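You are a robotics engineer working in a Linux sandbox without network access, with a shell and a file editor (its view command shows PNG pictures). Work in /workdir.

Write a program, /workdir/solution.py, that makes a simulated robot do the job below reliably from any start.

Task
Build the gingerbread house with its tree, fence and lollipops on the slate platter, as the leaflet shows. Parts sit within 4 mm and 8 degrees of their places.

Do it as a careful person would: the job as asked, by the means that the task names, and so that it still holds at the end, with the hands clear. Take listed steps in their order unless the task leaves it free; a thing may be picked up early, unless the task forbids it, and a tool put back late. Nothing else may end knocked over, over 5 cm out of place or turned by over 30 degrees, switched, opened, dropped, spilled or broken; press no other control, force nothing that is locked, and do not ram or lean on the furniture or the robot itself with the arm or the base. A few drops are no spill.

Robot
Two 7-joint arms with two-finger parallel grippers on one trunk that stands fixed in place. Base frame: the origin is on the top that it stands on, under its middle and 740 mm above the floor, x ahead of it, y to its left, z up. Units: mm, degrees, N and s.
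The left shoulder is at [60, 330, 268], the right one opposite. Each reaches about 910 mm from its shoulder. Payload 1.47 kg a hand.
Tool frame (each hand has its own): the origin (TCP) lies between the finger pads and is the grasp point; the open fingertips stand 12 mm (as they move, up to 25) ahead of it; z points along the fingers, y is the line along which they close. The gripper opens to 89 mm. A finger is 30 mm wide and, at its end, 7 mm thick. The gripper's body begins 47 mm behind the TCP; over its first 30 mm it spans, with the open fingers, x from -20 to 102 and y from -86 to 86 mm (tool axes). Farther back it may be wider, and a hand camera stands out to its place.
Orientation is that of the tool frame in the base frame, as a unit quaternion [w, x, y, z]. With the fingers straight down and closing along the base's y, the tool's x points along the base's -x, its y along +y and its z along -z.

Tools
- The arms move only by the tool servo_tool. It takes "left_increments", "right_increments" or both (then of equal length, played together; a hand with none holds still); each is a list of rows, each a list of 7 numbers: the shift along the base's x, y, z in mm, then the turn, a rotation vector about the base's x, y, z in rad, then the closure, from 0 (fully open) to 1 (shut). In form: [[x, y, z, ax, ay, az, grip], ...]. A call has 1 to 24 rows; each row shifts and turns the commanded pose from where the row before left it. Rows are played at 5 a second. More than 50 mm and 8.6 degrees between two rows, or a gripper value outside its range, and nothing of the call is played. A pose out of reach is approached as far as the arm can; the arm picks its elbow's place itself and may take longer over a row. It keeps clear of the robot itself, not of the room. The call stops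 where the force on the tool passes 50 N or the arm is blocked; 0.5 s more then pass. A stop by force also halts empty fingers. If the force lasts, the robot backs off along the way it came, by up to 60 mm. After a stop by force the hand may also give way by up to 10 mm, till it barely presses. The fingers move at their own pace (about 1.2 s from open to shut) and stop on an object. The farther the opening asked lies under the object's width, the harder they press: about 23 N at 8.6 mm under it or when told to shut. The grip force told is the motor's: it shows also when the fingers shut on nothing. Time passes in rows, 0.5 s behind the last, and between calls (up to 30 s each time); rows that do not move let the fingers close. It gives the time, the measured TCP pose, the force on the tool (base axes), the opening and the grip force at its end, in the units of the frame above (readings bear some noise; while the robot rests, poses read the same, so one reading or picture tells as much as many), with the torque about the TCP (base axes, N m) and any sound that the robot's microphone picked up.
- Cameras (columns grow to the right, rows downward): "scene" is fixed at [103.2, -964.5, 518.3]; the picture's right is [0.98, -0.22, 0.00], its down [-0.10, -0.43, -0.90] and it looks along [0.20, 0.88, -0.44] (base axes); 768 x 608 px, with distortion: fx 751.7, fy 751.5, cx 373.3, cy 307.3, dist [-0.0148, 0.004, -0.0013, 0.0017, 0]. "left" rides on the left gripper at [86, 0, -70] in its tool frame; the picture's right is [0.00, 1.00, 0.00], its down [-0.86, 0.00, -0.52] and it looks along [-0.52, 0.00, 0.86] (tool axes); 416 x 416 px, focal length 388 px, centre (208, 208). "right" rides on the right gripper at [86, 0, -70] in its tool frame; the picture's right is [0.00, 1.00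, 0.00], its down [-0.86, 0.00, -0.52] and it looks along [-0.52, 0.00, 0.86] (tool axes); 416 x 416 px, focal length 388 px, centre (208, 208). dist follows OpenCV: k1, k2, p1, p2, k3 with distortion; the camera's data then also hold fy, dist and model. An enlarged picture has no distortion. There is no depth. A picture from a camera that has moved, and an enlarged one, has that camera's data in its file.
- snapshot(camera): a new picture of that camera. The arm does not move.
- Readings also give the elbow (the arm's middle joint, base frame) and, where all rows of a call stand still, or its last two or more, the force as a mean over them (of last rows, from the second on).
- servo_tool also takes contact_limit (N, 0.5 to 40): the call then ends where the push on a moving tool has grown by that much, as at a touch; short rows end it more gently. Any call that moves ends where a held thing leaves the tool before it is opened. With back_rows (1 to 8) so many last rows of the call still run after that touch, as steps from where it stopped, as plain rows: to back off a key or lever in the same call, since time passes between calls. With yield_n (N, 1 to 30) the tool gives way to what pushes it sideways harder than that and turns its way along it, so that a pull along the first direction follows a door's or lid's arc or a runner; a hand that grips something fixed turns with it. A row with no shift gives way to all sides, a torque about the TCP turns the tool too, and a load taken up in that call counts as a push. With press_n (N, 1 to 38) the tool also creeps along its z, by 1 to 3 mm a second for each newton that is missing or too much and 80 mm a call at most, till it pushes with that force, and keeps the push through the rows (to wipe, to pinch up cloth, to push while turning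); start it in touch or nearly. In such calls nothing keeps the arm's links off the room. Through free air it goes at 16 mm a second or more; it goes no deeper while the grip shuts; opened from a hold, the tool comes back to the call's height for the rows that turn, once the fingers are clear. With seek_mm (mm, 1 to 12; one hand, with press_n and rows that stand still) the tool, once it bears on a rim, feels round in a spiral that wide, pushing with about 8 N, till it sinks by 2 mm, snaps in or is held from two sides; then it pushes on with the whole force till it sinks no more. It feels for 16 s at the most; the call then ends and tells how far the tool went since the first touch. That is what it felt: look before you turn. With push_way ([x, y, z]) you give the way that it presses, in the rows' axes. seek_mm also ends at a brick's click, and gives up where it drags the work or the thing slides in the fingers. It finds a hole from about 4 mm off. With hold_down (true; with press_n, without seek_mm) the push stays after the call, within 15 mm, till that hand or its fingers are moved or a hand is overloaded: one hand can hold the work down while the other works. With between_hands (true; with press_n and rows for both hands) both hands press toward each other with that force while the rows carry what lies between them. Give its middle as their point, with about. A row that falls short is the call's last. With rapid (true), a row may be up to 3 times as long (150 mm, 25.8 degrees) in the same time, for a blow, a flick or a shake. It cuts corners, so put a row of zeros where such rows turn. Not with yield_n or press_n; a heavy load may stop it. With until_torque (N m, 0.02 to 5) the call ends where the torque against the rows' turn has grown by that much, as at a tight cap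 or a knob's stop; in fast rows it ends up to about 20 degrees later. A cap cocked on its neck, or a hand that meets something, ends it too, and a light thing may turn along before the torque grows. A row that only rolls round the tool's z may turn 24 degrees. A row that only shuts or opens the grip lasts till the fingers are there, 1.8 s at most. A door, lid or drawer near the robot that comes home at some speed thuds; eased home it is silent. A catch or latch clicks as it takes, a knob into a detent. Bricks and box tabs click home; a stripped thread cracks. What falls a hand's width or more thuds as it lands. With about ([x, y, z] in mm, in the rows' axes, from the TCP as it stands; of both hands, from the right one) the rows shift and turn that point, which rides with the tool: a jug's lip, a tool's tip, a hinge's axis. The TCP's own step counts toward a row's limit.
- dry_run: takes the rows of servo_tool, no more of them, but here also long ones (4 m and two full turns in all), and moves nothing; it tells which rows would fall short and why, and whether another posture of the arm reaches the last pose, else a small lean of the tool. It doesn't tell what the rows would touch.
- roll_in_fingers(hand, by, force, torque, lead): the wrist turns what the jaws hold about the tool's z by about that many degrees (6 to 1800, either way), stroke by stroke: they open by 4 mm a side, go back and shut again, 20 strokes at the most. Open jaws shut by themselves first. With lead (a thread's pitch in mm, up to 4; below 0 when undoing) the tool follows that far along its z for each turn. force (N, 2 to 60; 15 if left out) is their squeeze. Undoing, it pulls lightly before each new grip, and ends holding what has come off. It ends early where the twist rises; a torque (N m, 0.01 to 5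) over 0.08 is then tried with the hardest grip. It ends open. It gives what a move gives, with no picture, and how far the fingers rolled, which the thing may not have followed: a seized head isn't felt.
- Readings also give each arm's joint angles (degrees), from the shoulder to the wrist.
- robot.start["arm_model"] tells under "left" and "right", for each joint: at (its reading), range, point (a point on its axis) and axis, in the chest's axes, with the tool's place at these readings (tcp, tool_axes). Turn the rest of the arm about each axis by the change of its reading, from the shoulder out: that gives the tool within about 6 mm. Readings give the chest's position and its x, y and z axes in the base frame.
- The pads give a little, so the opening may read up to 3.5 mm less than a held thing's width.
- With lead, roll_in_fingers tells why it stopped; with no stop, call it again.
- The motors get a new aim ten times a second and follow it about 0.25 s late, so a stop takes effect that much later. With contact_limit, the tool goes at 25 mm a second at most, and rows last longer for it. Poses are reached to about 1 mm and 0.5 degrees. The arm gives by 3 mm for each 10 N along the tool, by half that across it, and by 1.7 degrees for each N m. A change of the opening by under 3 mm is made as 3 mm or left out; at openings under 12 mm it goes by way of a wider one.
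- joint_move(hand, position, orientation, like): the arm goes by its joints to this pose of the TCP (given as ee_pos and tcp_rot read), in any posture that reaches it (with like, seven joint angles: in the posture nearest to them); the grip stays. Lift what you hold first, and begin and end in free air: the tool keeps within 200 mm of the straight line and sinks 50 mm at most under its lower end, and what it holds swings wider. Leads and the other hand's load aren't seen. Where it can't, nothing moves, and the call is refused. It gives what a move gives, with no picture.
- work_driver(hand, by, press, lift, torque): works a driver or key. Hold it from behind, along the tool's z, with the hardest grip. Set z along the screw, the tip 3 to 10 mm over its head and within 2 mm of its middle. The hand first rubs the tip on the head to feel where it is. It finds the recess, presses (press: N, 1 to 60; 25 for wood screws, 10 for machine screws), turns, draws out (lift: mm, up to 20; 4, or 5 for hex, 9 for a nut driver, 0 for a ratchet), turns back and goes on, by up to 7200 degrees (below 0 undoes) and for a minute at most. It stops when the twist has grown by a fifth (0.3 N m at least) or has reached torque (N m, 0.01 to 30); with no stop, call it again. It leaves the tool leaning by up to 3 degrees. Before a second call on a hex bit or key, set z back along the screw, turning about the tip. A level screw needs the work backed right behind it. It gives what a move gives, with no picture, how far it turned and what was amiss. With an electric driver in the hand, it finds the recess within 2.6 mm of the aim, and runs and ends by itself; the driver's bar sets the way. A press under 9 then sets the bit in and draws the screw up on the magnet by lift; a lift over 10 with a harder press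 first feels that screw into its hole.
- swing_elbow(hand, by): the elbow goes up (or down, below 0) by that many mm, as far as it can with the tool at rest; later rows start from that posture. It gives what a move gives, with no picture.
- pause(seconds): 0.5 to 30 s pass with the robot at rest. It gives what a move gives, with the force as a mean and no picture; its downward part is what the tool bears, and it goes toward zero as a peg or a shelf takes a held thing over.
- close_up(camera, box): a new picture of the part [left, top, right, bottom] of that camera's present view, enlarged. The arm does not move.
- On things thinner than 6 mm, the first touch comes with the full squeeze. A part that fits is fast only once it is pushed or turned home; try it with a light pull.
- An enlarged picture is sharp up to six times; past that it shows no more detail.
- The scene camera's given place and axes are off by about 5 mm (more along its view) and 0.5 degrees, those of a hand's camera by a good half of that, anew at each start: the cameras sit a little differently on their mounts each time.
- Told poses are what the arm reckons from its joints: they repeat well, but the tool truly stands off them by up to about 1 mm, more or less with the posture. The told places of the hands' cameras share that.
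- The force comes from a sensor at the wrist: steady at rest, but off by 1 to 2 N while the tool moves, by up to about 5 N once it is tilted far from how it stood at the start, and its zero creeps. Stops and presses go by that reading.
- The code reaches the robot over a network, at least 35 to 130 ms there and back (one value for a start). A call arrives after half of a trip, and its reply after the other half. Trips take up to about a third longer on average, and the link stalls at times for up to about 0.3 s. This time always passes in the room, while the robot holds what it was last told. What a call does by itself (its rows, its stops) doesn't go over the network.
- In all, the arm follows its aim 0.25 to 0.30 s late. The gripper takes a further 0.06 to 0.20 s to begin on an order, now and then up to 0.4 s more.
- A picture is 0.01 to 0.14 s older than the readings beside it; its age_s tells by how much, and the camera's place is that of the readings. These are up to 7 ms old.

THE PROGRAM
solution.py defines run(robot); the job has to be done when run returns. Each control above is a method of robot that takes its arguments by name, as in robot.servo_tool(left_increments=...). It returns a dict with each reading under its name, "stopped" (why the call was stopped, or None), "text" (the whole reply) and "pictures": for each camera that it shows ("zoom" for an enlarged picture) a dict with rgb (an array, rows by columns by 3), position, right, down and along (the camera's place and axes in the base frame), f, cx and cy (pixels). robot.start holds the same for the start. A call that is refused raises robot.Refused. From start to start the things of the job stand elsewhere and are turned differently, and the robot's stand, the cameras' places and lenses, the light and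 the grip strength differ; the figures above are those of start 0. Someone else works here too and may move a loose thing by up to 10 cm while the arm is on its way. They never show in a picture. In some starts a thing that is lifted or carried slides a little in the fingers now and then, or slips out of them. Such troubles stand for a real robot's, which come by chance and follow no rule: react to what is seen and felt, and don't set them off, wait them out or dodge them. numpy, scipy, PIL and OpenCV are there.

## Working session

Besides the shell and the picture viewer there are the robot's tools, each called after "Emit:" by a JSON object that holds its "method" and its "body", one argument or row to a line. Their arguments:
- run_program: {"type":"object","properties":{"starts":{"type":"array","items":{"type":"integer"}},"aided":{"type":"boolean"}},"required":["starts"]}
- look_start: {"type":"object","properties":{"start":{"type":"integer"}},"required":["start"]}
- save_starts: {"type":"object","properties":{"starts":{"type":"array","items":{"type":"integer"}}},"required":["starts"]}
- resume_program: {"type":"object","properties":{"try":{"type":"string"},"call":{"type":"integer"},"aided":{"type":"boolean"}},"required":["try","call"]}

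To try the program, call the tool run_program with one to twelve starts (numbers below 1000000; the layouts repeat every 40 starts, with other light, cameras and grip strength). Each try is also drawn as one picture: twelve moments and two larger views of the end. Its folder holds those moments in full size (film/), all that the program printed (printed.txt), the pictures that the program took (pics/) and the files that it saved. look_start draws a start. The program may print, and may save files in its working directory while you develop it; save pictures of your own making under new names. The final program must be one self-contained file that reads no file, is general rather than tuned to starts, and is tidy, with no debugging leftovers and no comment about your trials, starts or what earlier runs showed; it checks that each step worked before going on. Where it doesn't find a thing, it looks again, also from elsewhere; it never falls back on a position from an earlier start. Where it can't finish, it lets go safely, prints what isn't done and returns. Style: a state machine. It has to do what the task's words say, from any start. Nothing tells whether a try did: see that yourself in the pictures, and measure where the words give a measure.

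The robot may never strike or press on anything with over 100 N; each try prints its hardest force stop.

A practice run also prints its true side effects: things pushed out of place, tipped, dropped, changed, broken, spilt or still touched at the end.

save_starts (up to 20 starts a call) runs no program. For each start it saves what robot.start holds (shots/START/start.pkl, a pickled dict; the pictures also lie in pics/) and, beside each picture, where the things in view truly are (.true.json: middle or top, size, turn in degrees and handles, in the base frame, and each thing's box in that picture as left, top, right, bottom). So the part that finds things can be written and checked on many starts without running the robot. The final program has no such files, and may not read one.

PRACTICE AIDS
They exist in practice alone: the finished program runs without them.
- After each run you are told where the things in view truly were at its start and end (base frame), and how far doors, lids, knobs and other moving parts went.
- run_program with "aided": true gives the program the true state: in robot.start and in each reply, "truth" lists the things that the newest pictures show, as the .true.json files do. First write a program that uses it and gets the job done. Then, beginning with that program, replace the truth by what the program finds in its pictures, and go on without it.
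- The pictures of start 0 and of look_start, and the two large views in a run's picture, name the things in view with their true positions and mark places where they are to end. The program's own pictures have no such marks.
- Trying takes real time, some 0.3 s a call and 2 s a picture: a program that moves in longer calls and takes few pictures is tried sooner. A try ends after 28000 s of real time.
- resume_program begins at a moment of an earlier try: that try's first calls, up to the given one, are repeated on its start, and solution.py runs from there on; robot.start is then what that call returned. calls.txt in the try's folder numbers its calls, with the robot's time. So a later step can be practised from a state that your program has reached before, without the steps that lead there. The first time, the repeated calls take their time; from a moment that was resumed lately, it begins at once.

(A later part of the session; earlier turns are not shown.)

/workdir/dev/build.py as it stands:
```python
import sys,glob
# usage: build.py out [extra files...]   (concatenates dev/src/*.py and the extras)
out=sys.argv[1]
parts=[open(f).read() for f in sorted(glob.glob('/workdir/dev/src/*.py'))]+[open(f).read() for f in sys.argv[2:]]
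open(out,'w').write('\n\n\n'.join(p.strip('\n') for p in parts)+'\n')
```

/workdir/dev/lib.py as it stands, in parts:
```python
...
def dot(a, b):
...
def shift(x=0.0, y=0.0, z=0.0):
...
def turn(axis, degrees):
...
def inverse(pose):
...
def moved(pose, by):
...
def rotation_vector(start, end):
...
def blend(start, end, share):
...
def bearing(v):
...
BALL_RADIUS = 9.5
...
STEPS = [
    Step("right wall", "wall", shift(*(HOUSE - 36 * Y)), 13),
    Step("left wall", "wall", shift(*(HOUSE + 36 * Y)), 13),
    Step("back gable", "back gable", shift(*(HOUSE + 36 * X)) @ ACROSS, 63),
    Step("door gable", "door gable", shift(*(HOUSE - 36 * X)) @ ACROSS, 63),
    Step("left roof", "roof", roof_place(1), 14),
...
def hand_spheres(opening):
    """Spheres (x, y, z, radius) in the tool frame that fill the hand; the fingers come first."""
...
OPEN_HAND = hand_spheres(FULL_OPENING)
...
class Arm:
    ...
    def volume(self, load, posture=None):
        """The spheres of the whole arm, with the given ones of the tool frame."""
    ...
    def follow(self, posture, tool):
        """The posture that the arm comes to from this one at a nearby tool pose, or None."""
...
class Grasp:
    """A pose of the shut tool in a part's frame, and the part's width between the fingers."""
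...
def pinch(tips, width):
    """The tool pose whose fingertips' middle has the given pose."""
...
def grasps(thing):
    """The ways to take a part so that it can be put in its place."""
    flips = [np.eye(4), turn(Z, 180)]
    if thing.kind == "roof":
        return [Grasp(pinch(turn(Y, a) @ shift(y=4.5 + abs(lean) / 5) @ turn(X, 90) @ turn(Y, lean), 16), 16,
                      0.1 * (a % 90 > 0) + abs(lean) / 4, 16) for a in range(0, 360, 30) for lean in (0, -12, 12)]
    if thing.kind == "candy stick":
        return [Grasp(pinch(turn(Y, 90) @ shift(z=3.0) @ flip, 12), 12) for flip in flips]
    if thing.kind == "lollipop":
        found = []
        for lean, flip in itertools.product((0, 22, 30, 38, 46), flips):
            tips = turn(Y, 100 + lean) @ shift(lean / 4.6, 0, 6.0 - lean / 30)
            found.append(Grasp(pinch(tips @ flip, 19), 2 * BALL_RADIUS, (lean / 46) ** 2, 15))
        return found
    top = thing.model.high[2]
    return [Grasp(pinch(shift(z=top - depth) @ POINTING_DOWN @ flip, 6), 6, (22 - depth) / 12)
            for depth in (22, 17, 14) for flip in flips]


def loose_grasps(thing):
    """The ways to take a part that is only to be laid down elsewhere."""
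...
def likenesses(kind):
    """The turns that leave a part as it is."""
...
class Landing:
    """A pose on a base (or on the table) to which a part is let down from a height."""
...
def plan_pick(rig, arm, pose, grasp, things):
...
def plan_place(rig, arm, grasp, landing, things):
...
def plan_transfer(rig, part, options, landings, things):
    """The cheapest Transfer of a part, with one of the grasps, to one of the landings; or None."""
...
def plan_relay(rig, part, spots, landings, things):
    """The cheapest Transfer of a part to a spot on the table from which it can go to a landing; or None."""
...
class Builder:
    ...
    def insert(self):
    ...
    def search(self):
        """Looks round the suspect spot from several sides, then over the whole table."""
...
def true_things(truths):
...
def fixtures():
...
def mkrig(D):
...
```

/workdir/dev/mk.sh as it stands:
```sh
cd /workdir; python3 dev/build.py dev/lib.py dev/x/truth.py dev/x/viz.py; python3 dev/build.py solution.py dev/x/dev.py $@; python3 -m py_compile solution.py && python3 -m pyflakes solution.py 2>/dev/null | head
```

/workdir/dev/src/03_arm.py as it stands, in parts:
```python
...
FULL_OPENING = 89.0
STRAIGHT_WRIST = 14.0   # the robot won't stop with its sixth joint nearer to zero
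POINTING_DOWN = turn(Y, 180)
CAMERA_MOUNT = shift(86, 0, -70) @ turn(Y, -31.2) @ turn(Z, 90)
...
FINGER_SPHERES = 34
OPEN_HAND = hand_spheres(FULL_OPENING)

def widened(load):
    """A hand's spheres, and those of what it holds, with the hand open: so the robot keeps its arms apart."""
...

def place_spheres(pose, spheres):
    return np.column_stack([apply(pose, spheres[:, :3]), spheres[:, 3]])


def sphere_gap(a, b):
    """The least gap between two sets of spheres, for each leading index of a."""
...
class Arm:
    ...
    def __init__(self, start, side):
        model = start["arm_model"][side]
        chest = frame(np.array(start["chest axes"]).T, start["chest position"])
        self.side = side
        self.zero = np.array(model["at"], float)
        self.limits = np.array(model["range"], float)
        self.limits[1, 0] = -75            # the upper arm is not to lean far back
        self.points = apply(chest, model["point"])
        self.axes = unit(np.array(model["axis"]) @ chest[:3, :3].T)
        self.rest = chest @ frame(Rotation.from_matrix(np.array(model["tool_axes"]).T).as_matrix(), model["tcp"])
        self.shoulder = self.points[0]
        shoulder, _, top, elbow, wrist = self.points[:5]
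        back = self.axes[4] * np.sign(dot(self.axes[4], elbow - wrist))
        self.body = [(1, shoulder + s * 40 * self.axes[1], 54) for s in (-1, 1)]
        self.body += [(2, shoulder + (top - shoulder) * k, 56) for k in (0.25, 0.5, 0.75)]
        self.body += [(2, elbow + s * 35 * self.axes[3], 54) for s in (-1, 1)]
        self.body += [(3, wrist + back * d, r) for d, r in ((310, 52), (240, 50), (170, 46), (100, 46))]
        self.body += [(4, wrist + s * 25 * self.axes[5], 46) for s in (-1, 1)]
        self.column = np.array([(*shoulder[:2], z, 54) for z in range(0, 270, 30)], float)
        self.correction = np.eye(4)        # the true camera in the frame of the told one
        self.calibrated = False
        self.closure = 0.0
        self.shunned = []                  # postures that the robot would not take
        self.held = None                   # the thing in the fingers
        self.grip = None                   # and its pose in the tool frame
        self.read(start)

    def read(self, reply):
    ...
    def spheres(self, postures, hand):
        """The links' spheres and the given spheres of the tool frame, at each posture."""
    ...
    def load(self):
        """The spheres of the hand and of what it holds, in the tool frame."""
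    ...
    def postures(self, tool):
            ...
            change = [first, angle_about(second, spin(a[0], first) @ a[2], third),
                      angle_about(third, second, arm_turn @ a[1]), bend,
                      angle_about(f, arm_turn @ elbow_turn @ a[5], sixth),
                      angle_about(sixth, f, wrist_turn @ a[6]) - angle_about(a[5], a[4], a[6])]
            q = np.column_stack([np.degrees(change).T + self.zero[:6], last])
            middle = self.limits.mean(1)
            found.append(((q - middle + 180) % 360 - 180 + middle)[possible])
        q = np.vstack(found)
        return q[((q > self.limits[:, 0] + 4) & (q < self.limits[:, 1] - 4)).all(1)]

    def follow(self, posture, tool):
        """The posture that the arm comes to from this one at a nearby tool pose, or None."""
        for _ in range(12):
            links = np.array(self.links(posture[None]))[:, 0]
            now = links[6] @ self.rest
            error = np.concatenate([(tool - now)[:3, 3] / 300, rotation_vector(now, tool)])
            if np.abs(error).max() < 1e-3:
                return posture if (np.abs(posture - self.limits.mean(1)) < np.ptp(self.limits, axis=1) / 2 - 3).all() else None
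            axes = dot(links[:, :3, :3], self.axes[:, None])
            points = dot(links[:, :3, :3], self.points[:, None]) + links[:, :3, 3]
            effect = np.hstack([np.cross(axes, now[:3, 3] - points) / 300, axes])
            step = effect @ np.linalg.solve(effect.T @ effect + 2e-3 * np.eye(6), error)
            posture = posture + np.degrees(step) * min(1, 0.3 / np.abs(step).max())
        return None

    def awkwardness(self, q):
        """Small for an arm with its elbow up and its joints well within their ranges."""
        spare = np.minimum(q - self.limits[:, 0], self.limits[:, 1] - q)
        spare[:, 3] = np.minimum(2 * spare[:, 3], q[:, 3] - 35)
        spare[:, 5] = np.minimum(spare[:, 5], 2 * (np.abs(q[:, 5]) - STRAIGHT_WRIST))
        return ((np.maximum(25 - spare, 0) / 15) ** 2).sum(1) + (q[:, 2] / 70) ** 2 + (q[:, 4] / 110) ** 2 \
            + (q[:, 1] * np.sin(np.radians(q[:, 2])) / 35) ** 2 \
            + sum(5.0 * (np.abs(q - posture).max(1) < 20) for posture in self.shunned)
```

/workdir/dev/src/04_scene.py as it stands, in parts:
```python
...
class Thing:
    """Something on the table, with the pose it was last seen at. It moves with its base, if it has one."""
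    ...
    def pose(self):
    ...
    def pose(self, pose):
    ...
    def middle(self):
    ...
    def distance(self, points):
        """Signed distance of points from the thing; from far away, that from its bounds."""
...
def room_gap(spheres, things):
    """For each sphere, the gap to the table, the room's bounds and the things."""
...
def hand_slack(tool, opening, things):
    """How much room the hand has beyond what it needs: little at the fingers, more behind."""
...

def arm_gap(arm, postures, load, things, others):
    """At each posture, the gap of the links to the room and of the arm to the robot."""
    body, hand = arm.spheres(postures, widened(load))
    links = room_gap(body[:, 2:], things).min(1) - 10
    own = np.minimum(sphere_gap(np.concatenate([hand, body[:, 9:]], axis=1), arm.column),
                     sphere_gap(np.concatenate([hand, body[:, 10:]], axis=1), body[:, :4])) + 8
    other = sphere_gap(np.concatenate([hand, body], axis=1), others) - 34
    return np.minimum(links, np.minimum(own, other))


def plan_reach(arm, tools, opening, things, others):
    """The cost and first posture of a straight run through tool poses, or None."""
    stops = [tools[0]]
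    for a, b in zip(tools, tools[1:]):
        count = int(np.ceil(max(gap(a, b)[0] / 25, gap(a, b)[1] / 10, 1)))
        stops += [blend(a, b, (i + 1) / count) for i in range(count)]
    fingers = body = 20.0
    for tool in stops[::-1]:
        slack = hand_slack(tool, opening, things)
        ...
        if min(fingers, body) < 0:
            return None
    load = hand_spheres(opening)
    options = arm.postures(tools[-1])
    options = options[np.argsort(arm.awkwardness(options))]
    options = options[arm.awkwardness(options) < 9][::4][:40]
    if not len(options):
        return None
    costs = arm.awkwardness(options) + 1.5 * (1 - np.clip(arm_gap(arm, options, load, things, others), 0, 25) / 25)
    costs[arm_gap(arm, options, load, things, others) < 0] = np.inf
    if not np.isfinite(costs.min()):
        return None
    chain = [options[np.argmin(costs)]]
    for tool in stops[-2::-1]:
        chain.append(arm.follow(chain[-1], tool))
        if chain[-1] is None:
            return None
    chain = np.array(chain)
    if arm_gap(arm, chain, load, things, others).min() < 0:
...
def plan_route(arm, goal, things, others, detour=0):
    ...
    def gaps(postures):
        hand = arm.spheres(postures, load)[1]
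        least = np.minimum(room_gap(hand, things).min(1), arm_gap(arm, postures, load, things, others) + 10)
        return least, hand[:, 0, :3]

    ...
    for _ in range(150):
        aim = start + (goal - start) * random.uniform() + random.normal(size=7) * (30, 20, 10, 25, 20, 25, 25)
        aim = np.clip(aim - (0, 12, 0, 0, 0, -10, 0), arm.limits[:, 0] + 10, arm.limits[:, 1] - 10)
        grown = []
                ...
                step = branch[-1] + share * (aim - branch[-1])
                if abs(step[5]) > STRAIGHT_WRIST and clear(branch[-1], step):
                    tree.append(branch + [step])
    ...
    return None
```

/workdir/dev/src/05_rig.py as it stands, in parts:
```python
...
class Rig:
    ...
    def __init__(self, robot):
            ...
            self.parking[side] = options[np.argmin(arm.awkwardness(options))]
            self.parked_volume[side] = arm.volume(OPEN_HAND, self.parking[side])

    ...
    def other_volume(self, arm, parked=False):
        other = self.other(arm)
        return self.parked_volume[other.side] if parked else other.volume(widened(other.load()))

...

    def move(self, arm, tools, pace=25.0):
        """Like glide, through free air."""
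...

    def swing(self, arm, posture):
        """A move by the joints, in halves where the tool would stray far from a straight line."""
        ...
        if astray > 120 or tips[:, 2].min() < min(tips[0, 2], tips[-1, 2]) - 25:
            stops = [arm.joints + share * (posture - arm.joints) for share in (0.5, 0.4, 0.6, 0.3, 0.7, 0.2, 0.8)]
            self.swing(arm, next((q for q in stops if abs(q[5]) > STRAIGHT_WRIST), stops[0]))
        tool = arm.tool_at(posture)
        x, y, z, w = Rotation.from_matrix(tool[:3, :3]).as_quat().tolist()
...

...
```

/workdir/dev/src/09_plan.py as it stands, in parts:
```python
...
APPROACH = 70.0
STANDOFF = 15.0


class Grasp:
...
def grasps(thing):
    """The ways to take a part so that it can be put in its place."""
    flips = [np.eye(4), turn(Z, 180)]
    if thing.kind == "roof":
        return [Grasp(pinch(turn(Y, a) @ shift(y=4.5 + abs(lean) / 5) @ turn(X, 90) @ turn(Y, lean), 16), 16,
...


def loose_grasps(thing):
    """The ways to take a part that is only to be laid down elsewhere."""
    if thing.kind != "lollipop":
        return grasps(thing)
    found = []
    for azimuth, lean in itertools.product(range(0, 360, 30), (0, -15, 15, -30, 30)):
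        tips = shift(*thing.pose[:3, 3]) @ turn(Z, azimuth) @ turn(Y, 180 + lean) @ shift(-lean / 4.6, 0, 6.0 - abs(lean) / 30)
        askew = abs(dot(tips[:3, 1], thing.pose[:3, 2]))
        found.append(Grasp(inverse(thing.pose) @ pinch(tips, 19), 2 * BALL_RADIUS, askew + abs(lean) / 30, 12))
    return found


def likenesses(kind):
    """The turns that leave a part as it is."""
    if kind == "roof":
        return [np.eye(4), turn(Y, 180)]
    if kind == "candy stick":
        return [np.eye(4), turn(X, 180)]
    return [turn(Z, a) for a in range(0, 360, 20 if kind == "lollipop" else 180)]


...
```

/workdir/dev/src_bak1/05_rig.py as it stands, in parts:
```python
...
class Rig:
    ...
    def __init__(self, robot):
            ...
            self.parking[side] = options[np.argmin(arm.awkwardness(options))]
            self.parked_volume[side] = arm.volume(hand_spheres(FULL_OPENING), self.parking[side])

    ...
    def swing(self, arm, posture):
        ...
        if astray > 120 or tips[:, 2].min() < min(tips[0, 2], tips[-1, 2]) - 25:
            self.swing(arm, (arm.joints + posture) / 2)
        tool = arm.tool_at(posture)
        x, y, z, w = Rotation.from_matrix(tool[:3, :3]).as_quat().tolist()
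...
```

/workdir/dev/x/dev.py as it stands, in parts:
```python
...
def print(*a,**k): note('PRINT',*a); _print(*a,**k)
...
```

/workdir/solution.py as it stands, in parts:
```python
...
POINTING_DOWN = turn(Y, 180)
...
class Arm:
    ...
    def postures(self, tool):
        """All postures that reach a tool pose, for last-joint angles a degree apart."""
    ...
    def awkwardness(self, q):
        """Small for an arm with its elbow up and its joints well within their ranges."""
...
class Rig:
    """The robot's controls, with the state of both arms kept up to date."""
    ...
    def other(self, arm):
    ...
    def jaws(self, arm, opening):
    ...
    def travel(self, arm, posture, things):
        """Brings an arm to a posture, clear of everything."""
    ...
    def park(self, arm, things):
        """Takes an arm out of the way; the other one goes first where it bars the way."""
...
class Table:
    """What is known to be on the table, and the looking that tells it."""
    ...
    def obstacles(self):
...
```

```bash
cd /workdir/dev; python3 - <<'EOF'
def sub(f,a,b,n=1):
    s=open(f).read(); assert a in s,(f,a); open(f,'w').write(s.replace(a,b,n))
sub('src/03_arm.py','''        spare[:, 5] = np.minimum(spare[:, 5], 2 * (np.abs(q[:, 5]) - STRAIGHT_WRIST))
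''','')
sub('src/03_arm.py','''STRAIGHT_WRIST = 14.0   # the robot won't stop with its sixth joint nearer to zero
''','')
sub('src/03_arm.py','''        self.limits[1, 0] = -75            # the upper arm is not to lean far back
''','''        self.limits[1, 0] = -75            # the upper arm is not to lean far back
        self.limits[5, 0] = 8              # nor the wrist to straighten and flip over
''')
sub('src/04_scene.py','''abs(step[5]) > STRAIGHT_WRIST and ''','')
sub('src/05_rig.py','''            stops = [arm.joints + share * (posture - arm.joints) for share in (0.5, 0.4, 0.6, 0.3, 0.7, 0.2, 0.8)]
            self.swing(arm, next((q for q in stops if abs(q[5]) > STRAIGHT_WRIST), stops[0]))
''','''            self.swing(arm, (arm.joints + posture) / 2)
''')
sub('src/04_scene.py','body[:, :4])) + 8','body[:, :4])) - 22')
sub('src/04_scene.py','arm_gap(arm, postures, load, things, others) + 10)','arm_gap(arm, postures, load, things, others) + 15)')
sub('src/09_plan.py','''                      0.1 * (a % 90 > 0) + abs(lean) / 4, 16) for a in range(0, 360, 30) for lean in (0, -12, 12)]''',
'''                      0.1 * (a % 90 > 0) + abs(lean) / 8, 16)
                for a in range(0, 360, 30) for lean in (0, -12, 12, -22, 22)]''')
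sub('src/09_plan.py','''shift(y=4.5 + abs(lean) / 5)''','''shift(y=4.5 + abs(lean) / 3.9)''')
sub('src/09_plan.py','''        return [Grasp(pinch(turn(Y, 90) @ shift(z=3.0) @ flip, 12), 12) for flip in flips]''',
'''        return [Grasp(pinch(turn(Y, 90) @ shift(z=3.0 - abs(lean) / 8) @ turn(Y, lean) @ turn(X, roll) @ flip, 12), 12,
                      abs(lean) / 12 + abs(roll) / 8)
                for lean in (0, -20, 20) for roll in (0, -10, 10) for flip in flips]''')
EOF
sh mk.sh; ls ../shots/5 ../shots/5/pics; cat > feas.py <<'EOF'
from lib import *
import json
def layout(n):
    D=dict(start=pickle.load(open(f'../shots/{n}/start.pkl','rb')))
    tr=[json.load(open(f)) for f in glob.glob(f'../shots/{n}/**/*.true.json',recursive=True)]
    tr=[t['things'] if isinstance(t,dict) else t for t in tr]
    for f in glob.glob(f'../runs/008_start{n}/log.pkl'): tr+=[l['truth'] for l in pickle.load(open(f,'rb'))['log']]
    things=fixtures()+true_things(tr)
    for t in list(things):
        if t.kind=='candy stick': things.append(Thing("stick rest", shift(*t.pose[:2, 3]) @ turn(Z, bearing(t.pose[:3, 2]))))
    return mkrig(D),things
def spots(things,P):
    S=np.mgrid[150:560:20,-580:200:20].reshape(2,-1).T; c=np.insert(S,2,30,axis=1)
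    room=np.min([t.distance(c) for t in things],axis=0); merit=np.minimum(room,110)-0.1*np.linalg.norm(c-P.middle,axis=1); ch=[]
    for i in np.argsort(-merit):
        if room[i]>60 and S[i][1]<P.middle[1]+300 and all(np.linalg.norm(S[i]-s)>70 for s in ch): ch.append(S[i])
    return ch[:5]
if __name__=='__main__':
 for n in map(int,sys.argv[1:]):
  rig,things=layout(n)
  P=[t for t in things if t.kind=='platter'][0]
  out=[];t0=time.time()
  for st in STEPS:
    c=[t for t in things if t.kind==st.kind and t.step is None]; G=P.pose@st.pose
    if not c: out.append('-'); things.append(Thing(st.kind,G)); things[-1].step=st; continue
    Ls=[Landing(st.kind,G@s,st.height) for s in likenesses(st.kind)]
    p=min(filter(None,[plan_transfer(rig,th,grasps(th),Ls,things) for th in c]),key=lambda p:p.cost,default=None); tag=''
    if p is None: p=plan_relay(rig,c[0],spots(things,P),Ls,things); tag='R'
    th=p.part if p else c[0]
    out.append('NONE%s'%th.pose[:2,3].round() if p is None else '%s%s%.1f'%(tag,p.arm.side[0],p.cost))
    th.pose=G; th.step=st
  print('%-3d'%n,*out,'%.0fs'%(time.time()-t0),flush=True)
EOF
(timeout 560 python3 feas.py $(seq 0 2 29) > /tmp/f1 2>/tmp/e1 &  timeout 560 python3 feas.py $(seq 1 2 29) > /tmp/f2 2>/tmp/e2; wait); sort -n /tmp/f1 /tmp/f2; tail -3 /tmp/e1
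```

```text
../shots/5:
pics
start.pkl

../shots/5/pics:
000_left.json
000_left.png
000_left.true.json
000_right.json
000_right.png
000_right.true.json
000_scene.json
000_scene.png
000_scene.true.json
0   l0.4 l1.8 l0.2 l0.2 r1.7 l3.0 l0.0 r1.3 r1.5 r0.5 r1.7 l2.2 7s
1   l0.4 l1.8 l0.2 l0.2 r2.1 l4.3 l0.0 r1.1 r1.4 r0.5 r1.9 r2.2 8s
2   l0.5 l1.8 l0.2 l0.2 r1.4 l3.4 l0.1 l1.0 r0.7 l0.2 r2.7 Rr2.7 28s
3   l0.4 r1.8 l0.2 l0.2 r0.5 l2.1 l0.2 r1.1 r0.7 r0.6 l1.7 Rl3.2 30s
4   l0.4 l1.8 l0.2 r0.2 l2.2 - l0.0 r1.1 r1.3 r0.5 r1.6 NONE[ 461. -224.] 27s
5   l0.4 r1.8 l0.2 l0.2 r0.7 l2.2 l0.0 r1.0 r1.3 r0.5 r1.6 r2.3 7s
6   l0.4 l1.8 l0.2 l0.2 l2.1 r2.3 l0.0 r1.0 r0.7 r0.6 r1.8 Rr2.0 31s
7   l0.4 l1.8 l0.2 l0.2 r0.7 l2.3 l0.0 r1.1 r0.7 r0.6 r1.8 Rr3.9 42s
8   l0.4 l1.8 l0.2 l0.2 r0.5 l0.7 l0.0 r1.0 r0.7 l0.2 l2.1 r2.6 5s
9   l0.4 l1.8 l0.2 r0.2 r0.5 l3.4 l0.4 r1.0 r0.7 l0.2 l2.3 l3.2 7s
10  r0.5 l1.8 r0.3 r0.2 l0.7 r2.2 l1.8 r1.1 r0.7 r0.4 r1.8 r3.2 8s
11  l0.5 l1.8 l0.2 l0.2 r0.6 l2.3 l0.2 r1.1 r0.7 r0.6 r1.7 r3.7 6s
12  r0.4 l1.8 r0.2 l0.2 r1.1 r3.3 l1.3 r1.1 r0.7 r0.5 r2.2 NONE[ 176. -330.] 28s
13  l0.5 l1.9 l0.2 l0.2 r0.8 l3.6 l0.0 r1.1 r0.7 r0.6 Rl2.3 NONE[ 432. -278.] 53s
14  r0.5 l1.8 r0.2 r0.2 l1.1 r2.2 l2.7 r1.5 r0.7 r0.4 r2.5 Rr2.9 30s
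15  l0.4 l1.8 r0.2 l0.2 l1.0 r3.4 - NONE[ 270. -357.] NONE[ 304. -376.] l7.1 r1.6 r2.5 7s
16  l0.4 r1.8 l0.2 l0.2 r0.6 l2.4 l0.0 r1.0 r1.7 r0.5 Rl2.4 NONE[ 115. -245.] 53s
17  l0.4 l1.8 l0.2 r0.2 r0.6 l3.3 l0.1 r1.0 r0.7 r0.6 r1.6 r2.6 6s
18  r0.4 l1.8 r0.2 l0.2 l1.0 r1.9 NONE[ 218. -400.] r1.0 r0.7 r0.5 r2.7 NONE[ 342. -464.] 38s
19  l0.4 l1.8 r0.2 l0.2 r2.3 l4.1 l0.2 r1.1 r0.7 r0.5 l2.9 NONE[ 383. -303.] 29s
20  l0.4 r1.8 l0.2 l0.2 r0.5 l1.7 l0.0 r1.1 r0.8 r0.5 r1.6 Rr2.7 35s
21  r0.4 l1.8 r0.2 l0.2 l1.3 r1.8 l2.0 r1.0 r0.7 r0.4 NONE[ 137. -434.] Rr3.1 53s
22  r0.4 l1.8 r0.2 l0.2 r1.0 r3.1 NONE[ 201. -340.] r1.1 r0.7 r0.6 r1.8 r3.7 13s
23  r0.6 r1.8 r0.2 r0.2 r1.1 r1.9 l2.5 r1.0 r0.7 r0.4 r1.9 Rr2.9 30s
24  l0.4 l1.8 l0.2 l0.2 r0.5 l1.8 l0.0 r1.0 r0.7 l0.2 r2.8 Rl1.7 31s
25  l0.4 l1.8 l0.3 l0.3 r1.9 l1.9 r0.5 r1.0 r0.7 r0.6 r1.9 NONE[ 414. -380.] 30s
26  l0.4 l1.8 l0.3 l0.2 r0.6 l1.8 l0.0 r1.0 r0.7 l0.2 r1.9 r2.6 7s
27  l0.4 l1.8 l0.2 l0.2 r0.6 l3.1 l0.0 r1.0 r0.7 r0.6 r1.6 r2.6 7s
28  r0.4 l1.8 r0.2 l0.2 r1.4 r4.1 l2.3 r1.1 r0.7 r0.4 r4.6 NONE[ 163. -389.] 25s
29  l0.4 l1.8 l0.2 l0.2 r1.3 l3.4 l0.1 r1.0 r0.7 l0.2 r2.0 NONE[ 71. -20.] 26s
```

```bash
cd /workdir/dev; cat > feas3.py <<'EOF'
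from feas import *
for n,name in [(4,'right lollipop'),(12,'right lollipop'),(13,'right lollipop'),(15,'forked tree'),(16,'right lollipop'),(18,'candy stick'),(18,'right lollipop'),(19,'right lollipop'),(21,'left lollipop'),(22,'candy stick'),(25,'right lollipop'),(28,'right lollipop'),(29,'right lollipop')]:
  rig,things=layout(n); P=[t for t in things if t.kind=='platter'][0]
  for st in STEPS:
    c=[t for t in things if t.kind==st.kind and t.step is None]; G=P.pose@st.pose
    if st.name==name or st.kind=='lollipop': break
    if c: c[0].pose=G; c[0].step=st
  st=[s for s in STEPS if s.name==name][0]; G=P.pose@st.pose
  for th in c:
    gs=loose_grasps(th); sl=np.array([hand_slack(th.pose@g.tool,g.opening,things) for g in gs])
    ok={s:sum(plan_pick(rig,a,th.pose,g,things) is not None for g in gs) for s,a in rig.arms.items()}
    pl={s:sum(plan_place(rig,a,g,Landing(st.kind,G@l,st.height),[t for t in things if t is not th]) is not None for g in grasps(th)[:6] for l in likenesses(st.kind)[::2]) for s,a in rig.arms.items()}
    print(n,name,'P',P.pose[:2,3].round(),'at',th.pose[:3,3].round(),th.pose[:3,2].round(1),'free',(sl.min(1)>=0).sum(),'/',len(gs),'best',sl[sl.min(1).argmax()].round(1),'picks',ok,'places',pl,'spots',len(spots(things,P)))
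EOF
python3 feas3.py 2>/dev/null
```

```text
4 right lollipop P [ 370. -110.] at [ 320. -433.   10.] [ 0.4 -0.9  0.2] free 20 / 60 best [ 3.6 26. ] picks {'left': 0, 'right': 16} places {'left': 10, 'right': 11} spots 5
4 right lollipop P [ 370. -110.] at [ 461. -224.   10.] [-0.8  0.6  0.2] free 0 / 60 best [-2.8 18.2] picks {'left': 0, 'right': 0} places {'left': 10, 'right': 11} spots 5
12 right lollipop P [ 370. -310.] at [ 236. -443.   10.] [-0.7 -0.7  0.2] free 18 / 60 best [ 3.6 26. ] picks {'left': 0, 'right': 6} places {'left': 4, 'right': 3} spots 5
12 right lollipop P [ 370. -310.] at [ 176. -330.   10.] [ 0.6 -0.8  0.2] free 20 / 60 best [ 3.6 26. ] picks {'left': 0, 'right': 0} places {'left': 4, 'right': 3} spots 5
13 right lollipop P [ 370. -110.] at [ 161. -167.   10.] [-0.9 -0.4  0.2] free 20 / 60 best [ 3.6 26. ] picks {'left': 13, 'right': 5} places {'left': 10, 'right': 11} spots 5
13 right lollipop P [ 370. -110.] at [ 432. -278.   10.] [ 0.9  0.5 -0. ] free 0 / 60 best [-1.7 17.5] picks {'left': 0, 'right': 0} places {'left': 10, 'right': 11} spots 5
15 forked tree P [ 369. -112.] at [ 270. -357.    8.] [0. 0. 1.] free 6 / 6 best [5.7 7. ] picks {'left': 0, 'right': 0} places {'left': 6, 'right': 6} spots 5
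16 right lollipop P [ 362. -122.] at [ 149. -156.   10.] [-0.2 -1.   0.2] free 18 / 60 best [ 3.6 26. ] picks {'left': 9, 'right': 4} places {'left': 10, 'right': 10} spots 5
16 right lollipop P [ 362. -122.] at [ 115. -245.   10.] [-0.7  0.7  0.2] free 18 / 60 best [ 3.6 26. ] picks {'left': 0, 'right': 0} places {'left': 10, 'right': 10} spots 5
18 candy stick P [ 379. -294.] at [ 218. -400.   12.] [0.3 1.  0. ] free 10 / 18 best [ 3.2 29.5] picks {'left': 0, 'right': 0} places {'left': 4, 'right': 6} spots 5
18 right lollipop P [ 379. -294.] at [ 342. -464.   10.] [-0.4 -0.9  0.2] free 0 / 60 best [-1.5 12.4] picks {'left': 0, 'right': 0} places {'left': 4, 'right': 7} spots 5
18 right lollipop P [ 379. -294.] at [ 248. -644.   10.] [-0.9  0.3  0.2] free 18 / 60 best [ 3.6 26. ] picks {'left': 0, 'right': 18} places {'left': 4, 'right': 7} spots 5
19 right lollipop P [341. -68.] at [ 383. -303.   10.] [ 0.2  0.9 -0.3] free 0 / 60 best [-7.5 14.2] picks {'left': 0, 'right': 0} places {'left': 8, 'right': 13} spots 5
19 right lollipop P [341. -68.] at [ 186. -190.   10.] [ 0.5 -0.8  0.2] free 18 / 60 best [ 3.6 26. ] picks {'left': 16, 'right': 4} places {'left': 8, 'right': 13} spots 5
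21 left lollipop P [ 393. -308.] at [ 137. -434.   10.] [-1.   0.2  0.2] free 18 / 60 best [ 3.6 26. ] picks {'left': 0, 'right': 0} places {'left': 8, 'right': 8} spots 5
21 left lollipop P [ 393. -308.] at [ 254. -399.   10.] [-1.  -0.3  0.2] free 15 / 60 best [ 3.6 26. ] picks {'left': 0, 'right': 3} places {'left': 8, 'right': 8} spots 5
22 candy stick P [ 361. -311.] at [ 201. -340.   12.] [0.1 1.  0. ] free 10 / 18 best [ 3.2 29.5] picks {'left': 0, 'right': 0} places {'left': 4, 'right': 6} spots 5
25 right lollipop P [310. -41.] at [ 414. -380.   10.] [ 0.5 -0.8 -0.4] free 2 / 60 best [ 0.1 26. ] picks {'left': 0, 'right': 2} places {'left': 7, 'right': 11} spots 5
25 right lollipop P [310. -41.] at [ 145. -107.   10.] [0.1 1.  0.2] free 19 / 60 best [ 3.6 26. ] picks {'left': 13, 'right': 8} places {'left': 7, 'right': 11} spots 5
28 right lollipop P [ 373. -305.] at [ 163. -389.   10.] [0.2 1.  0.2] free 18 / 60 best [ 3.6 26. ] picks {'left': 0, 'right': 0} places {'left': 1, 'right': 4} spots 5
28 right lollipop P [ 373. -305.] at [ 555. -584.   10.] [-0.9  0.4  0.2] free 17 / 60 best [ 3.6 26. ] picks {'left': 0, 'right': 16} places {'left': 1, 'right': 4} spots 5
29 right lollipop P [341. -68.] at [ 462. -258.   10.] [ 0.1 -1.   0.2] free 16 / 60 best [ 3.6 10.5] picks {'left': 10, 'right': 16} places {'left': 9, 'right': 12} spots 5
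29 right lollipop P [341. -68.] at [ 71. -20.  10.] [ 0.4 -0.9  0.2] free 0 / 60 best [-1.8 -3.3] picks {'left': 0, 'right': 0} places {'left': 9, 'right': 12} spots 5
```

```bash
cd /workdir/dev; cat > x/exp4.py <<'EOF'
def run(robot):
    import pickle,time
    rig=Rig(robot); out=[]
    table=Table(rig); things=table.obstacles()
    for a in rig.arms.values(): rig.park(a,things)
    R=rig.arms['right']; L=rig.arms['left']
    def go(arm,tool):
        qs=arm.postures(tool); rig.travel(arm,qs[np.argmin(arm.awkwardness(qs))],things)
    for arm in (L,R):
      if arm is L: go(R,shift(170,-690,420)@turn(Z,120)@POINTING_DOWN)
      else: rig.park(L,things)
      for yaw in (0,90,180,270):
       for lean in ((0,15) if arm is L else (10,25,40)):
        tool=shift(290,-330,130)@turn(Y,lean)@turn(Z,yaw)@POINTING_DOWN
        try: go(arm,tool)
        except Exception as e: print(arm.side,yaw,lean,'X'); continue
        for op in (24,89):
            rig.jaws(arm,op)
            rows=[[0,0,-100,0,0,0,arm.closure],[-30,0,0,0,0,0,arm.closure]]+[[-8,0,0,0,0,0,arm.closure]]*22
            r=robot.dry_run(**{arm.side+'_increments':rows})
            out.append(dict(side=arm.side,yaw=yaw,lean=lean,op=op,tool=arm.tool,q=arm.joints,o=rig.other(arm).joints,r={k:v for k,v in r.items() if k not in('pictures','truth')}))
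    pickle.dump(dict(start=robot.start,out=out),open('jm.pkl','wb')); print(out[0]['r']['text'][:700])
EOF
cd /workdir; python3 dev/build.py solution.py dev/x/exp4.py
```

```text
(no output)
```

Emit:
{"method": "run_program", "body": {
  "starts": [10],
  "aided": true
}}

```text
start 10: the program ran to its end; ended at 109 s after 86 calls; force stops 0; side effects: none; picture: runs/021_start10/film.png
truly, at the start (base frame, mm): slate platter middle [415.0, -314.0, 12.0], turned -96.0 degrees; gingerbread side wall middle [383.0, -75.0, 36.0], turned -89.0 degrees; gingerbread side wall middle [421.0, -74.0, 36.0], turned -89.0 degrees; gingerbread door gable middle [459.0, -74.0, 52.0], turned -89.0 degrees; gingerbread back gable middle [497.0, -73.0, 52.0], turned -89.0 degrees; gingerbread roof panel middle [282.0, -70.0, 11.0], turned -177.0 degrees; gingerbread roof panel middle [76.0, -531.0, 11.0], turned -15.0 degrees; striped candy stick middle [214.0, -252.0, 12.0], turned 5.0 degrees; forked tree biscuit middle [453.0, -534.0, 37.0], turned -93.0 degrees; pointed tree biscuit middle [491.0, -536.0, 45.0], turned -93.0 degrees; fence biscuit middle [415.0, -532.0, 26.0], turned -93.0 degrees; orange lollipop middle [266.0, -199.0, 6.0], turned 139.0 degrees; orange lollipop middle [241.0, -366.0, 6.0], turned 13.0 degrees; wall biscuit holder middle [440.0, -74.0, 9.0], turned -89.0 degrees; garden biscuit holder middle [434.0, -533.0, 12.0], turned -93.0 degrees; green biscuit cutter middle [380.0, 130.0, 16.0], turned 25.0 degrees
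truly, at the end (base frame, mm): slate platter middle [415.0, -314.0, 12.0], turned -96.0 degrees; gingerbread side wall middle [383.0, -75.0, 36.0], turned -89.0 degrees; gingerbread side wall middle [421.0, -74.0, 36.0], turned -89.0 degrees; gingerbread door gable middle [459.0, -74.0, 52.0], turned -89.0 degrees; gingerbread back gable middle [497.0, -73.0, 52.0], turned -89.0 degrees; gingerbread roof panel middle [282.0, -70.0, 11.0], turned -177.0 degrees; gingerbread roof panel middle [76.0, -531.0, 11.0], turned -15.0 degrees; striped candy stick middle [214.0, -252.0, 12.0], turned 5.0 degrees; forked tree biscuit middle [453.0, -534.0, 37.0], turned -93.0 degrees; pointed tree biscuit middle [491.0, -536.0, 45.0], turned -93.0 degrees; fence biscuit middle [415.0, -532.0, 26.0], turned -93.0 degrees; orange lollipop middle [266.0, -199.0, 6.0], turned 139.0 degrees; orange lollipop middle [241.0, -366.0, 6.0], turned 13.0 degrees; stick rest middle [214.0, -252.0, 6.0], turned -85.0 degrees; garden biscuit holder middle [434.0, -533.0, 12.0], turned -93.0 degrees; wall biscuit holder middle [440.0, -74.0, 9.0], turned -89.0 degrees
left 0 15 X
left 90 15 X
left 180 15 X
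left 270 15 X
left hand would fall short: row 5, 6, 7, 8, 9, 10, 11, 12, 13, 14, 15, 16, 17, 18, 19, 20, 21, 22, 23, 24 (row 5: the arm would meet the robot's body; short by 8.0 mm and 0.0 degrees; no clear posture reaches the last pose from here)
```

```bash
cd /workdir/dev; cat > t8.py <<'EOF'
from lib import *
import re
D=pickle.load(open('../runs/021_start10/jm.pkl','rb')); rig=mkrig(D)
for r in D['out']:
    arm=rig.arms[r['side']]; R=rig.arms['right']; t=r['r']['text']
    m=re.search(r'\(row (\d+): ([^;]*); short by (\S+)',t)
    n=int(m[1]) if m else 25
    tool=moved(r['tool'],(-30-8*(n-3),0,-100)); q=r['q']
    for k in np.linspace(0,1,12): q=arm.follow(q,blend(r['tool'],tool,k)) if q is not None else None
    s=''
    if q is not None:
      for hs in (hand_spheres(r['op']),OPEN_HAND):
        A=arm.volume(hs,q); O=R.volume(OPEN_HAND,q if arm is R else r['o'])
        G={'col':slice(0,9),'sh':slice(9,11),'up':slice(11,13)}
        H={'fore':slice(19,20),'wr':slice(20,22),'fing':slice(22,56),'link':slice(56,-7),'neck':slice(-7,-3),'cam':slice(-2,None),'box':slice(-3,-2)}
        d=np.linalg.norm(A[:,None,:3]-O[None,:,:3],axis=-1)-A[:,None,3]-O[None,:,3]
        s+=' %.0f %s %s |'%min((d[H[a],G[b]].min(),a,b) for a in H for b in G)
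    print(r['side'][0],r['yaw'],r['lean'],r['op'],'last ok x=%.0f'%tool[0,3],m and m[2][:32],s,None if q is None else q.round())
EOF
python3 t8.py
```

```text
l 0 0 24 last ok x=244 the arm would meet the robot's b  14 cam col | 14 cam col | [  73.   57.    2.   63.   -2.   60. -105.]
l 0 0 89 last ok x=244 the arm would meet the robot's b  14 cam col | 14 cam col | [  73.   57.    2.   63.   -2.   60. -105.]
l 90 0 24 last ok x=236 the arm would meet the other arm  9 wr sh | 9 wr sh | [ 76.  57.  -1.  64.   1.  59. -15.]
l 90 0 89 last ok x=236 the arm would meet the other arm  9 wr sh | 9 wr sh | [ 76.  57.  -1.  64.   1.  59. -15.]
l 180 0 24 last ok x=236 the arm would meet the other arm  9 wr sh | 9 wr sh | [76. 57. -1. 64.  1. 59. 75.]
l 180 0 89 last ok x=236 the arm would meet the other arm  9 wr sh | 9 wr sh | [76. 57. -1. 64.  1. 59. 75.]
l 270 0 24 last ok x=252 the arm would meet the other arm  16 wr sh | 16 wr sh | [ 79.  58.  -9.  62.   9.  61. 160.]
l 270 0 89 last ok x=252 the arm would meet the other arm  16 wr sh | 16 wr sh | [ 79.  58.  -9.  62.   9.  61. 160.]
r 0 10 24 last ok x=228 the arm would meet the robot's b  None
r 0 10 89 last ok x=228 the arm would meet the robot's b  None
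r 0 25 24 last ok x=212 the arm would meet the robot's b  26 cam col | 26 cam col | [-52. -25.  61. 169.  28.  55. 159.]
r 0 25 89 last ok x=212 the arm would meet the robot's b  26 cam col | 26 cam col | [-52. -25.  61. 169.  28.  55. 159.]
r 0 40 24 last ok x=164 the arm would meet the robot's b  8 cam col | 8 cam col | [-73. -30.  84. 166.  31.  67. 153.]
r 0 40 89 last ok x=164 the arm would meet the robot's b  8 cam col | 8 cam col | [-72. -30.  83. 166.  31.  67. 153.]
r 90 10 24 last ok x=204 the arm would meet the robot's b  None
r 90 10 89 last ok x=212 the arm would meet the robot's b  None
r 90 25 24 last ok x=180 the arm would meet the robot's b  28 link col | 9 link col | [ -1. -23.   2. 177.   1.  51.  90.]
r 90 25 89 last ok x=204 the arm would meet the robot's b  33 link col | 33 link col | [ -1. -17.   2. 172.   0.  50.  90.]
r 90 40 24 last ok x=180 the arm would meet the robot's b  37 fing col | 20 fing col | [ -2.  -4.   1. 164.   0.  60.  90.]
r 90 40 89 last ok x=196 the arm would meet the robot's b  36 fing col | 36 fing col | [ -2.  -1.   1. 161.   0.  60.  90.]
r 180 10 24 last ok x=196 joint 4 at its end (1 is at the   None
r 180 10 89 last ok x=196 joint 4 at its end (1 is at the   None
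r 180 25 24 last ok x=164 the arm would meet the robot's b  None
r 180 25 89 last ok x=156 joint 4 at its end (1 is at the   None
r 180 40 24 last ok x=164 the arm would meet the robot's b  25 fing col | 44 fing col | [  0.  -6.  -0. 167.  -0.  59.  -0.]
r 180 40 89 last ok x=148 the arm would meet the robot's b  30 fing col | 30 fing col | [  0.  -9.  -0. 170.  -0.  59.  -0.]
r 270 10 24 last ok x=204 the arm would meet the robot's b  None
r 270 10 89 last ok x=212 the arm would meet the robot's b  None
r 270 25 24 last ok x=180 the arm would meet the robot's b  27 link col | 9 link col | [  1. -23.  -1. 177.  -1.  51. -89.]
r 270 25 89 last ok x=204 the arm would meet the robot's b  33 link col | 33 link col | [  1. -17.  -1. 172.  -1.  50. -89.]
r 270 40 24 last ok x=180 the arm would meet the robot's b  37 fing col | 21 fing col | [  1.  -4.  -2. 164.  -0.  60. -90.]
r 270 40 89 last ok x=196 the arm would meet the robot's b  36 fing col | 36 fing col | [  1.  -1.  -2. 161.  -0.  60. -90.]
```

```bash
cd /workdir/dev; cat > t8.py <<'EOF'
from lib import *
D=pickle.load(open('../runs/021_start10/jm.pkl','rb')); print({k:str(v)[:60] for k,v in D['out'][0]['r'].items()}); print([r['r']['text'][:200] for r in D['out']][9])
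D=pickle.load(open('../runs/020_start10/jm.pkl','rb')); rig=mkrig(D); R=rig.arms['right']
G={'foot':slice(0,2),'col':slice(2,7),'top':slice(7,9),'shA':slice(9,10),'shB':slice(10,11),'up':slice(11,13)}
H={'fore':slice(19,20),'wrA':slice(20,21),'wrB':slice(21,22),'tip':slice(22,56),'link':slice(56,-7),'neck':slice(-7,-3),'cam':slice(-2,None),'box':slice(-3,-2)}
K=[(a,b) for a in H for b in G]; F=[]; y=[]; Q=[]
for r in D['out']:
    A=R.volume(hand_spheres(30),r['b'])
    d=np.linalg.norm(A[:,None,:3]-A[None,:,:3],axis=-1)-A[:,None,3]-A[None,:,3]
    F.append([d[H[a],G[b]].min() for a,b in K]); y.append(not r['ok']); Q.append(r['b'])
F=np.array(F); y=np.array(y); Q=np.array(Q); t=np.full(len(K),-50.)
for it in range(6):
    for i in range(len(K)):
        others=(np.delete(F,i,1)<np.delete(t,i)).any(1)
        c=np.r_[-50,np.arange(-20,60,1.)]; e=[((others|(F[:,i]<x))!=y).sum()+0.9*(x>-50) for x in c]; t[i]=c[np.argmin(e)]
p=(F<t).any(1); print([(k,x) for k,x in zip(K,t) if x>-50],'missed refusals',(y&~p).sum(),'false',(~y&p).sum())
for i in np.flatnonzero(y&~p): j=np.argsort(F[i])[:2]; print(Q[i].round(),D['out'][i]['a'].round(),[(K[k],round(F[i,k])) for k in j])
EOF
python3 t8.py
```

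```text
{'stopped': 'None', 'text': 'left hand would fall short: row 5, 6, 7, 8, 9, 10, 11, 12, 1', 'left hand would fall short': 'row 5, 6, 7, 8, 9, 10, 11, 12, 13, 14, 15, 16, 17, 18, 19, 2'}
right hand would fall short: row 7, 8, 9, 10, 11, 12, 13, 14, 15, 16, 17, 18, 19, 20, 21, 22, 23, 24 (row 7: the arm would meet the robot's body; short by 7.0 mm and 0.0 degrees; no clear posture reac
[(('fore', 'shB'), np.float64(37.0)), (('wrA', 'shB'), np.float64(31.0)), (('tip', 'foot'), np.float64(32.0)), (('tip', 'col'), np.float64(21.0)), (('link', 'foot'), np.float64(58.0)), (('link', 'top'), np.float64(18.0)), (('cam', 'col'), np.float64(6.0)), (('cam', 'shB'), np.float64(16.0))] missed refusals 8 false 4
[ 54. -31.  22. 169.   7.  74. 159.] [ 26. -28. -20. 167. -14.  76.  87.] [(('cam', 'top'), 7), (('cam', 'col'), 12)]
[ 81. -54.  17. 175.  18.  72. 151.] [ 39. -36.  -7. 171.  11.  76.  30.] [(('cam', 'top'), 5), (('cam', 'col'), 10)]
[   9.  -37.  -20.  170.   -2.   77. -105.] [ -36.  -26.   30.  169.    0.   66. -145.] [(('link', 'col'), 22), (('tip', 'col'), 26)]
[-59. -58.  42. 174.  51.  74. 154.] [-38. -31.  -0. 117.  -0.  94. -28.] [(('wrA', 'shB'), 35), (('cam', 'shB'), 38)]
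[-44. -38.  -4. 175.   5.  71. -34.] [  23.  -28.  -28.  158.  -18.   79. -165.] [(('tip', 'col'), 28), (('tip', 'foot'), 37)]
[-46. -51.  35. 176.  36.  52.   6.] [-105.  -66.   32.  176.   36.   69.  -65.] [(('wrA', 'shB'), 34), (('fore', 'shB'), 39)]
[ -8. -30. -25. 174.  -2.  65. -50.] [-98. -29.   8. 166.   3.  74. -95.] [(('tip', 'col'), 28), (('tip', 'foot'), 32)]
[ 33. -34.   2. 172.  -4.  72. -43.] [ 28. -35.  13. 165.  15.  74. 144.] [(('tip', 'col'), 26), (('link', 'col'), 39)]
```

```bash
cd /workdir/dev; python3 - <<'EOF'
def sub(f,a,b,n=1):
    s=open(f).read(); assert a in s,(f,a); open(f,'w').write(s.replace(a,b,n))
s=open('src/04_scene.py').read()
a=s.index('def arm_gap'); b=s.index('def plan_reach')
s=s[:a]+'''def arm_gap(arm, postures, load, things, others):
    """At each posture, how much room the links have, and the arm beyond what the robot keeps from itself."""
    body, hand = arm.spheres(postures, load)
    links = room_gap(body[:, 2:], things).min(1) - 10
    root = np.concatenate([np.tile(arm.column, (len(postures), 1, 1)), body[:, :4]], axis=1)
    own = np.minimum(sphere_gap(hand, root) - 26, sphere_gap(body[:, 10:], root) - 31)
    other = np.minimum(sphere_gap(hand, others) - 45, sphere_gap(body, others) - 25)
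    return np.min([links, own, other], axis=0)


'''+s[b:]
s=s.replace('''    costs = arm.awkwardness(options) + 1.5 * (1 - np.clip(arm_gap(arm, options, load, things, others), 0, 25) / 25)
    costs[arm_gap(arm, options, load, things, others) < 0] = np.inf
''','''    room = arm_gap(arm, options, load, things, others)
    costs = np.where(room < 0, np.inf, arm.awkwardness(options) + 2 * np.maximum(1 - room / 20, 0))
''')
open('src/04_scene.py','w').write(s)
s=open('src/03_arm.py').read()
a=s.index('OPEN_HAND ='); b=s.index('def place_spheres')
s=s[:a]+'\n\n'+s[b:]
s=s.replace('(q < self.limits[:, 1] - 4)','(q < self.limits[:, 1] - 3)').replace('(q > self.limits[:, 0] + 4)','(q > self.limits[:, 0] + 3)').replace('np.ptp(self.limits, axis=1) / 2 - 3)','np.ptp(self.limits, axis=1) / 2 - 2)')
open('src/03_arm.py','w').write(s)
sub('src/05_rig.py','arm.volume(OPEN_HAND,','arm.volume(hand_spheres(FULL_OPENING),')
sub('src/05_rig.py','widened(other.load())','other.load()')
sub('src/05_rig.py','''    def move(self, arm, tools, pace=25.0):''','''    def can_glide(self, arm, tool):
        """Whether the robot would take the tool straight to a pose."""
        step = np.concatenate([tool[:3, 3] - arm.tool[:3, 3], rotation_vector(arm.tool, tool)]) / 4
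        reply = self.robot.dry_run(**{arm.side + "_increments": [step.tolist() + [arm.closure]] * 4})
        return "short by" not in reply["text"]

    def move(self, arm, tools, pace=25.0):''')
s=open('src/09_plan.py').read()
a=s.index('def loose_grasps'); b=s.index('def likenesses')
s=s[:a]+'''def loose_grasps(thing):
    """The ways to take a part that is only to be laid down elsewhere; they reach into tighter corners."""
    found = []
    if thing.kind == "lollipop":
        leans = [(0, 0), (0, 9), (15, 3.3), (15, 9), (30, 6.5), (30, 9.5), (42, 9.5)]
        for azimuth, (lean, offset), side, roll in itertools.product(range(0, 360, 15), leans, (-1, 1), (0, -12, 12)):
            tips = shift(*thing.pose[:3, 3]) @ turn(Z, azimuth) @ turn(Y, 180 + side * lean) @ turn(X, roll) \\
                @ shift(-side * offset, 0, 6.0 - lean / 30 - abs(roll) / 7)
            cost = abs(dot(tips[:3, 1], thing.pose[:3, 2])) + offset / 10 + abs(roll) / 8
            found.append(Grasp(inverse(thing.pose) @ pinch(tips, 19), 2 * BALL_RADIUS, cost, 10))
        return found
    if thing.kind == "candy stick":
        for end, lean, roll, flip in itertools.product((-56, 56), (0, -25, 25), (0, -22, 22, -34, 34), FLIPS):
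            tips = turn(Y, 90) @ shift(x=end * 47 / 56) @ turn(X, roll) @ turn(Y, lean) @ shift(end * 9 / 56, 0, 3.0) @ flip
            found.append(Grasp(pinch(tips, 12), 12, 2 + abs(lean) / 20 + abs(roll) / 20, 8))
    return grasps(thing) + found


'''+s[b:]
s=s.replace('    flips = [np.eye(4), turn(Z, 180)]\n','').replace('flips','FLIPS').replace('STANDOFF = 15.0\n','STANDOFF = 15.0\nFLIPS = [np.eye(4), turn(Z, 180)]\n')
open('src/09_plan.py','w').write(s)
EOF
sh mk.sh; (timeout 560 python3 feas.py 4 12 13 15 16 18 10 > /tmp/f1 2>/tmp/e1 &  timeout 560 python3 feas.py 19 21 22 25 28 29 14 > /tmp/f2 2>/tmp/e2; wait); sort -n /tmp/f1 /tmp/f2; tail -3 /tmp/e1
```

```text
4   l0.4 l1.8 l0.2 r0.2 l2.2 - l0.0 r1.1 r1.3 r0.5 r1.6 Rr3.7 21s
10  r0.5 l1.8 r0.3 r0.2 l0.7 r2.2 l1.3 r1.1 r0.7 r0.4 r1.8 r3.2 7s
12  r0.4 l1.8 r0.2 l0.2 r1.1 r3.3 l0.5 r1.1 r0.7 r0.5 r2.2 r4.2 5s
13  l0.5 l1.9 l0.2 l0.2 r0.8 l3.9 l0.0 r1.1 r0.7 r0.6 Rl2.2 Rr3.9 46s
14  r0.5 l1.8 r0.2 r0.2 l1.1 r2.2 l2.1 r1.5 r0.7 r0.4 r2.5 Rr2.8 30s
15  l0.4 l1.8 r0.2 l0.2 l1.0 l3.5 - NONE[ 270. -357.] NONE[ 304. -376.] l6.7 r1.6 r2.5 7s
16  l0.4 r1.8 l0.2 l0.2 r0.6 l2.2 l0.0 r1.0 r1.7 r0.5 Rr2.2 NONE[ 115. -245.] 47s
18  r0.4 l1.8 r0.2 l0.2 l1.0 r1.9 l3.7 r1.0 r0.7 r0.5 r2.7 Rr4.7 27s
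19  l0.4 l1.8 r0.2 l0.2 r2.3 l5.2 l0.2 r1.1 r0.7 r0.5 l2.1 NONE[ 383. -303.] 24s
21  r0.4 l1.8 r0.2 l0.2 l1.3 r1.8 l1.3 r1.0 r0.7 r0.4 NONE[ 137. -434.] Rr2.8 47s
22  r0.4 l1.8 r0.2 l0.2 r1.0 r3.1 NONE[ 201. -340.] r1.1 r0.7 r0.6 r1.8 r3.2 10s
25  l0.4 l1.8 l0.3 l0.3 r2.1 l2.5 r0.5 r1.0 r0.7 r0.6 r1.9 Rr5.3 25s
28  r0.4 l1.8 r0.2 l0.2 r1.4 r4.4 l1.3 r1.1 r0.7 r0.4 r4.6 NONE[ 163. -389.] 27s
29  l0.4 l1.8 l0.2 l0.2 r2.1 l3.5 l0.1 r1.0 r0.7 l0.2 r2.0 NONE[ 71. -20.] 25s
```

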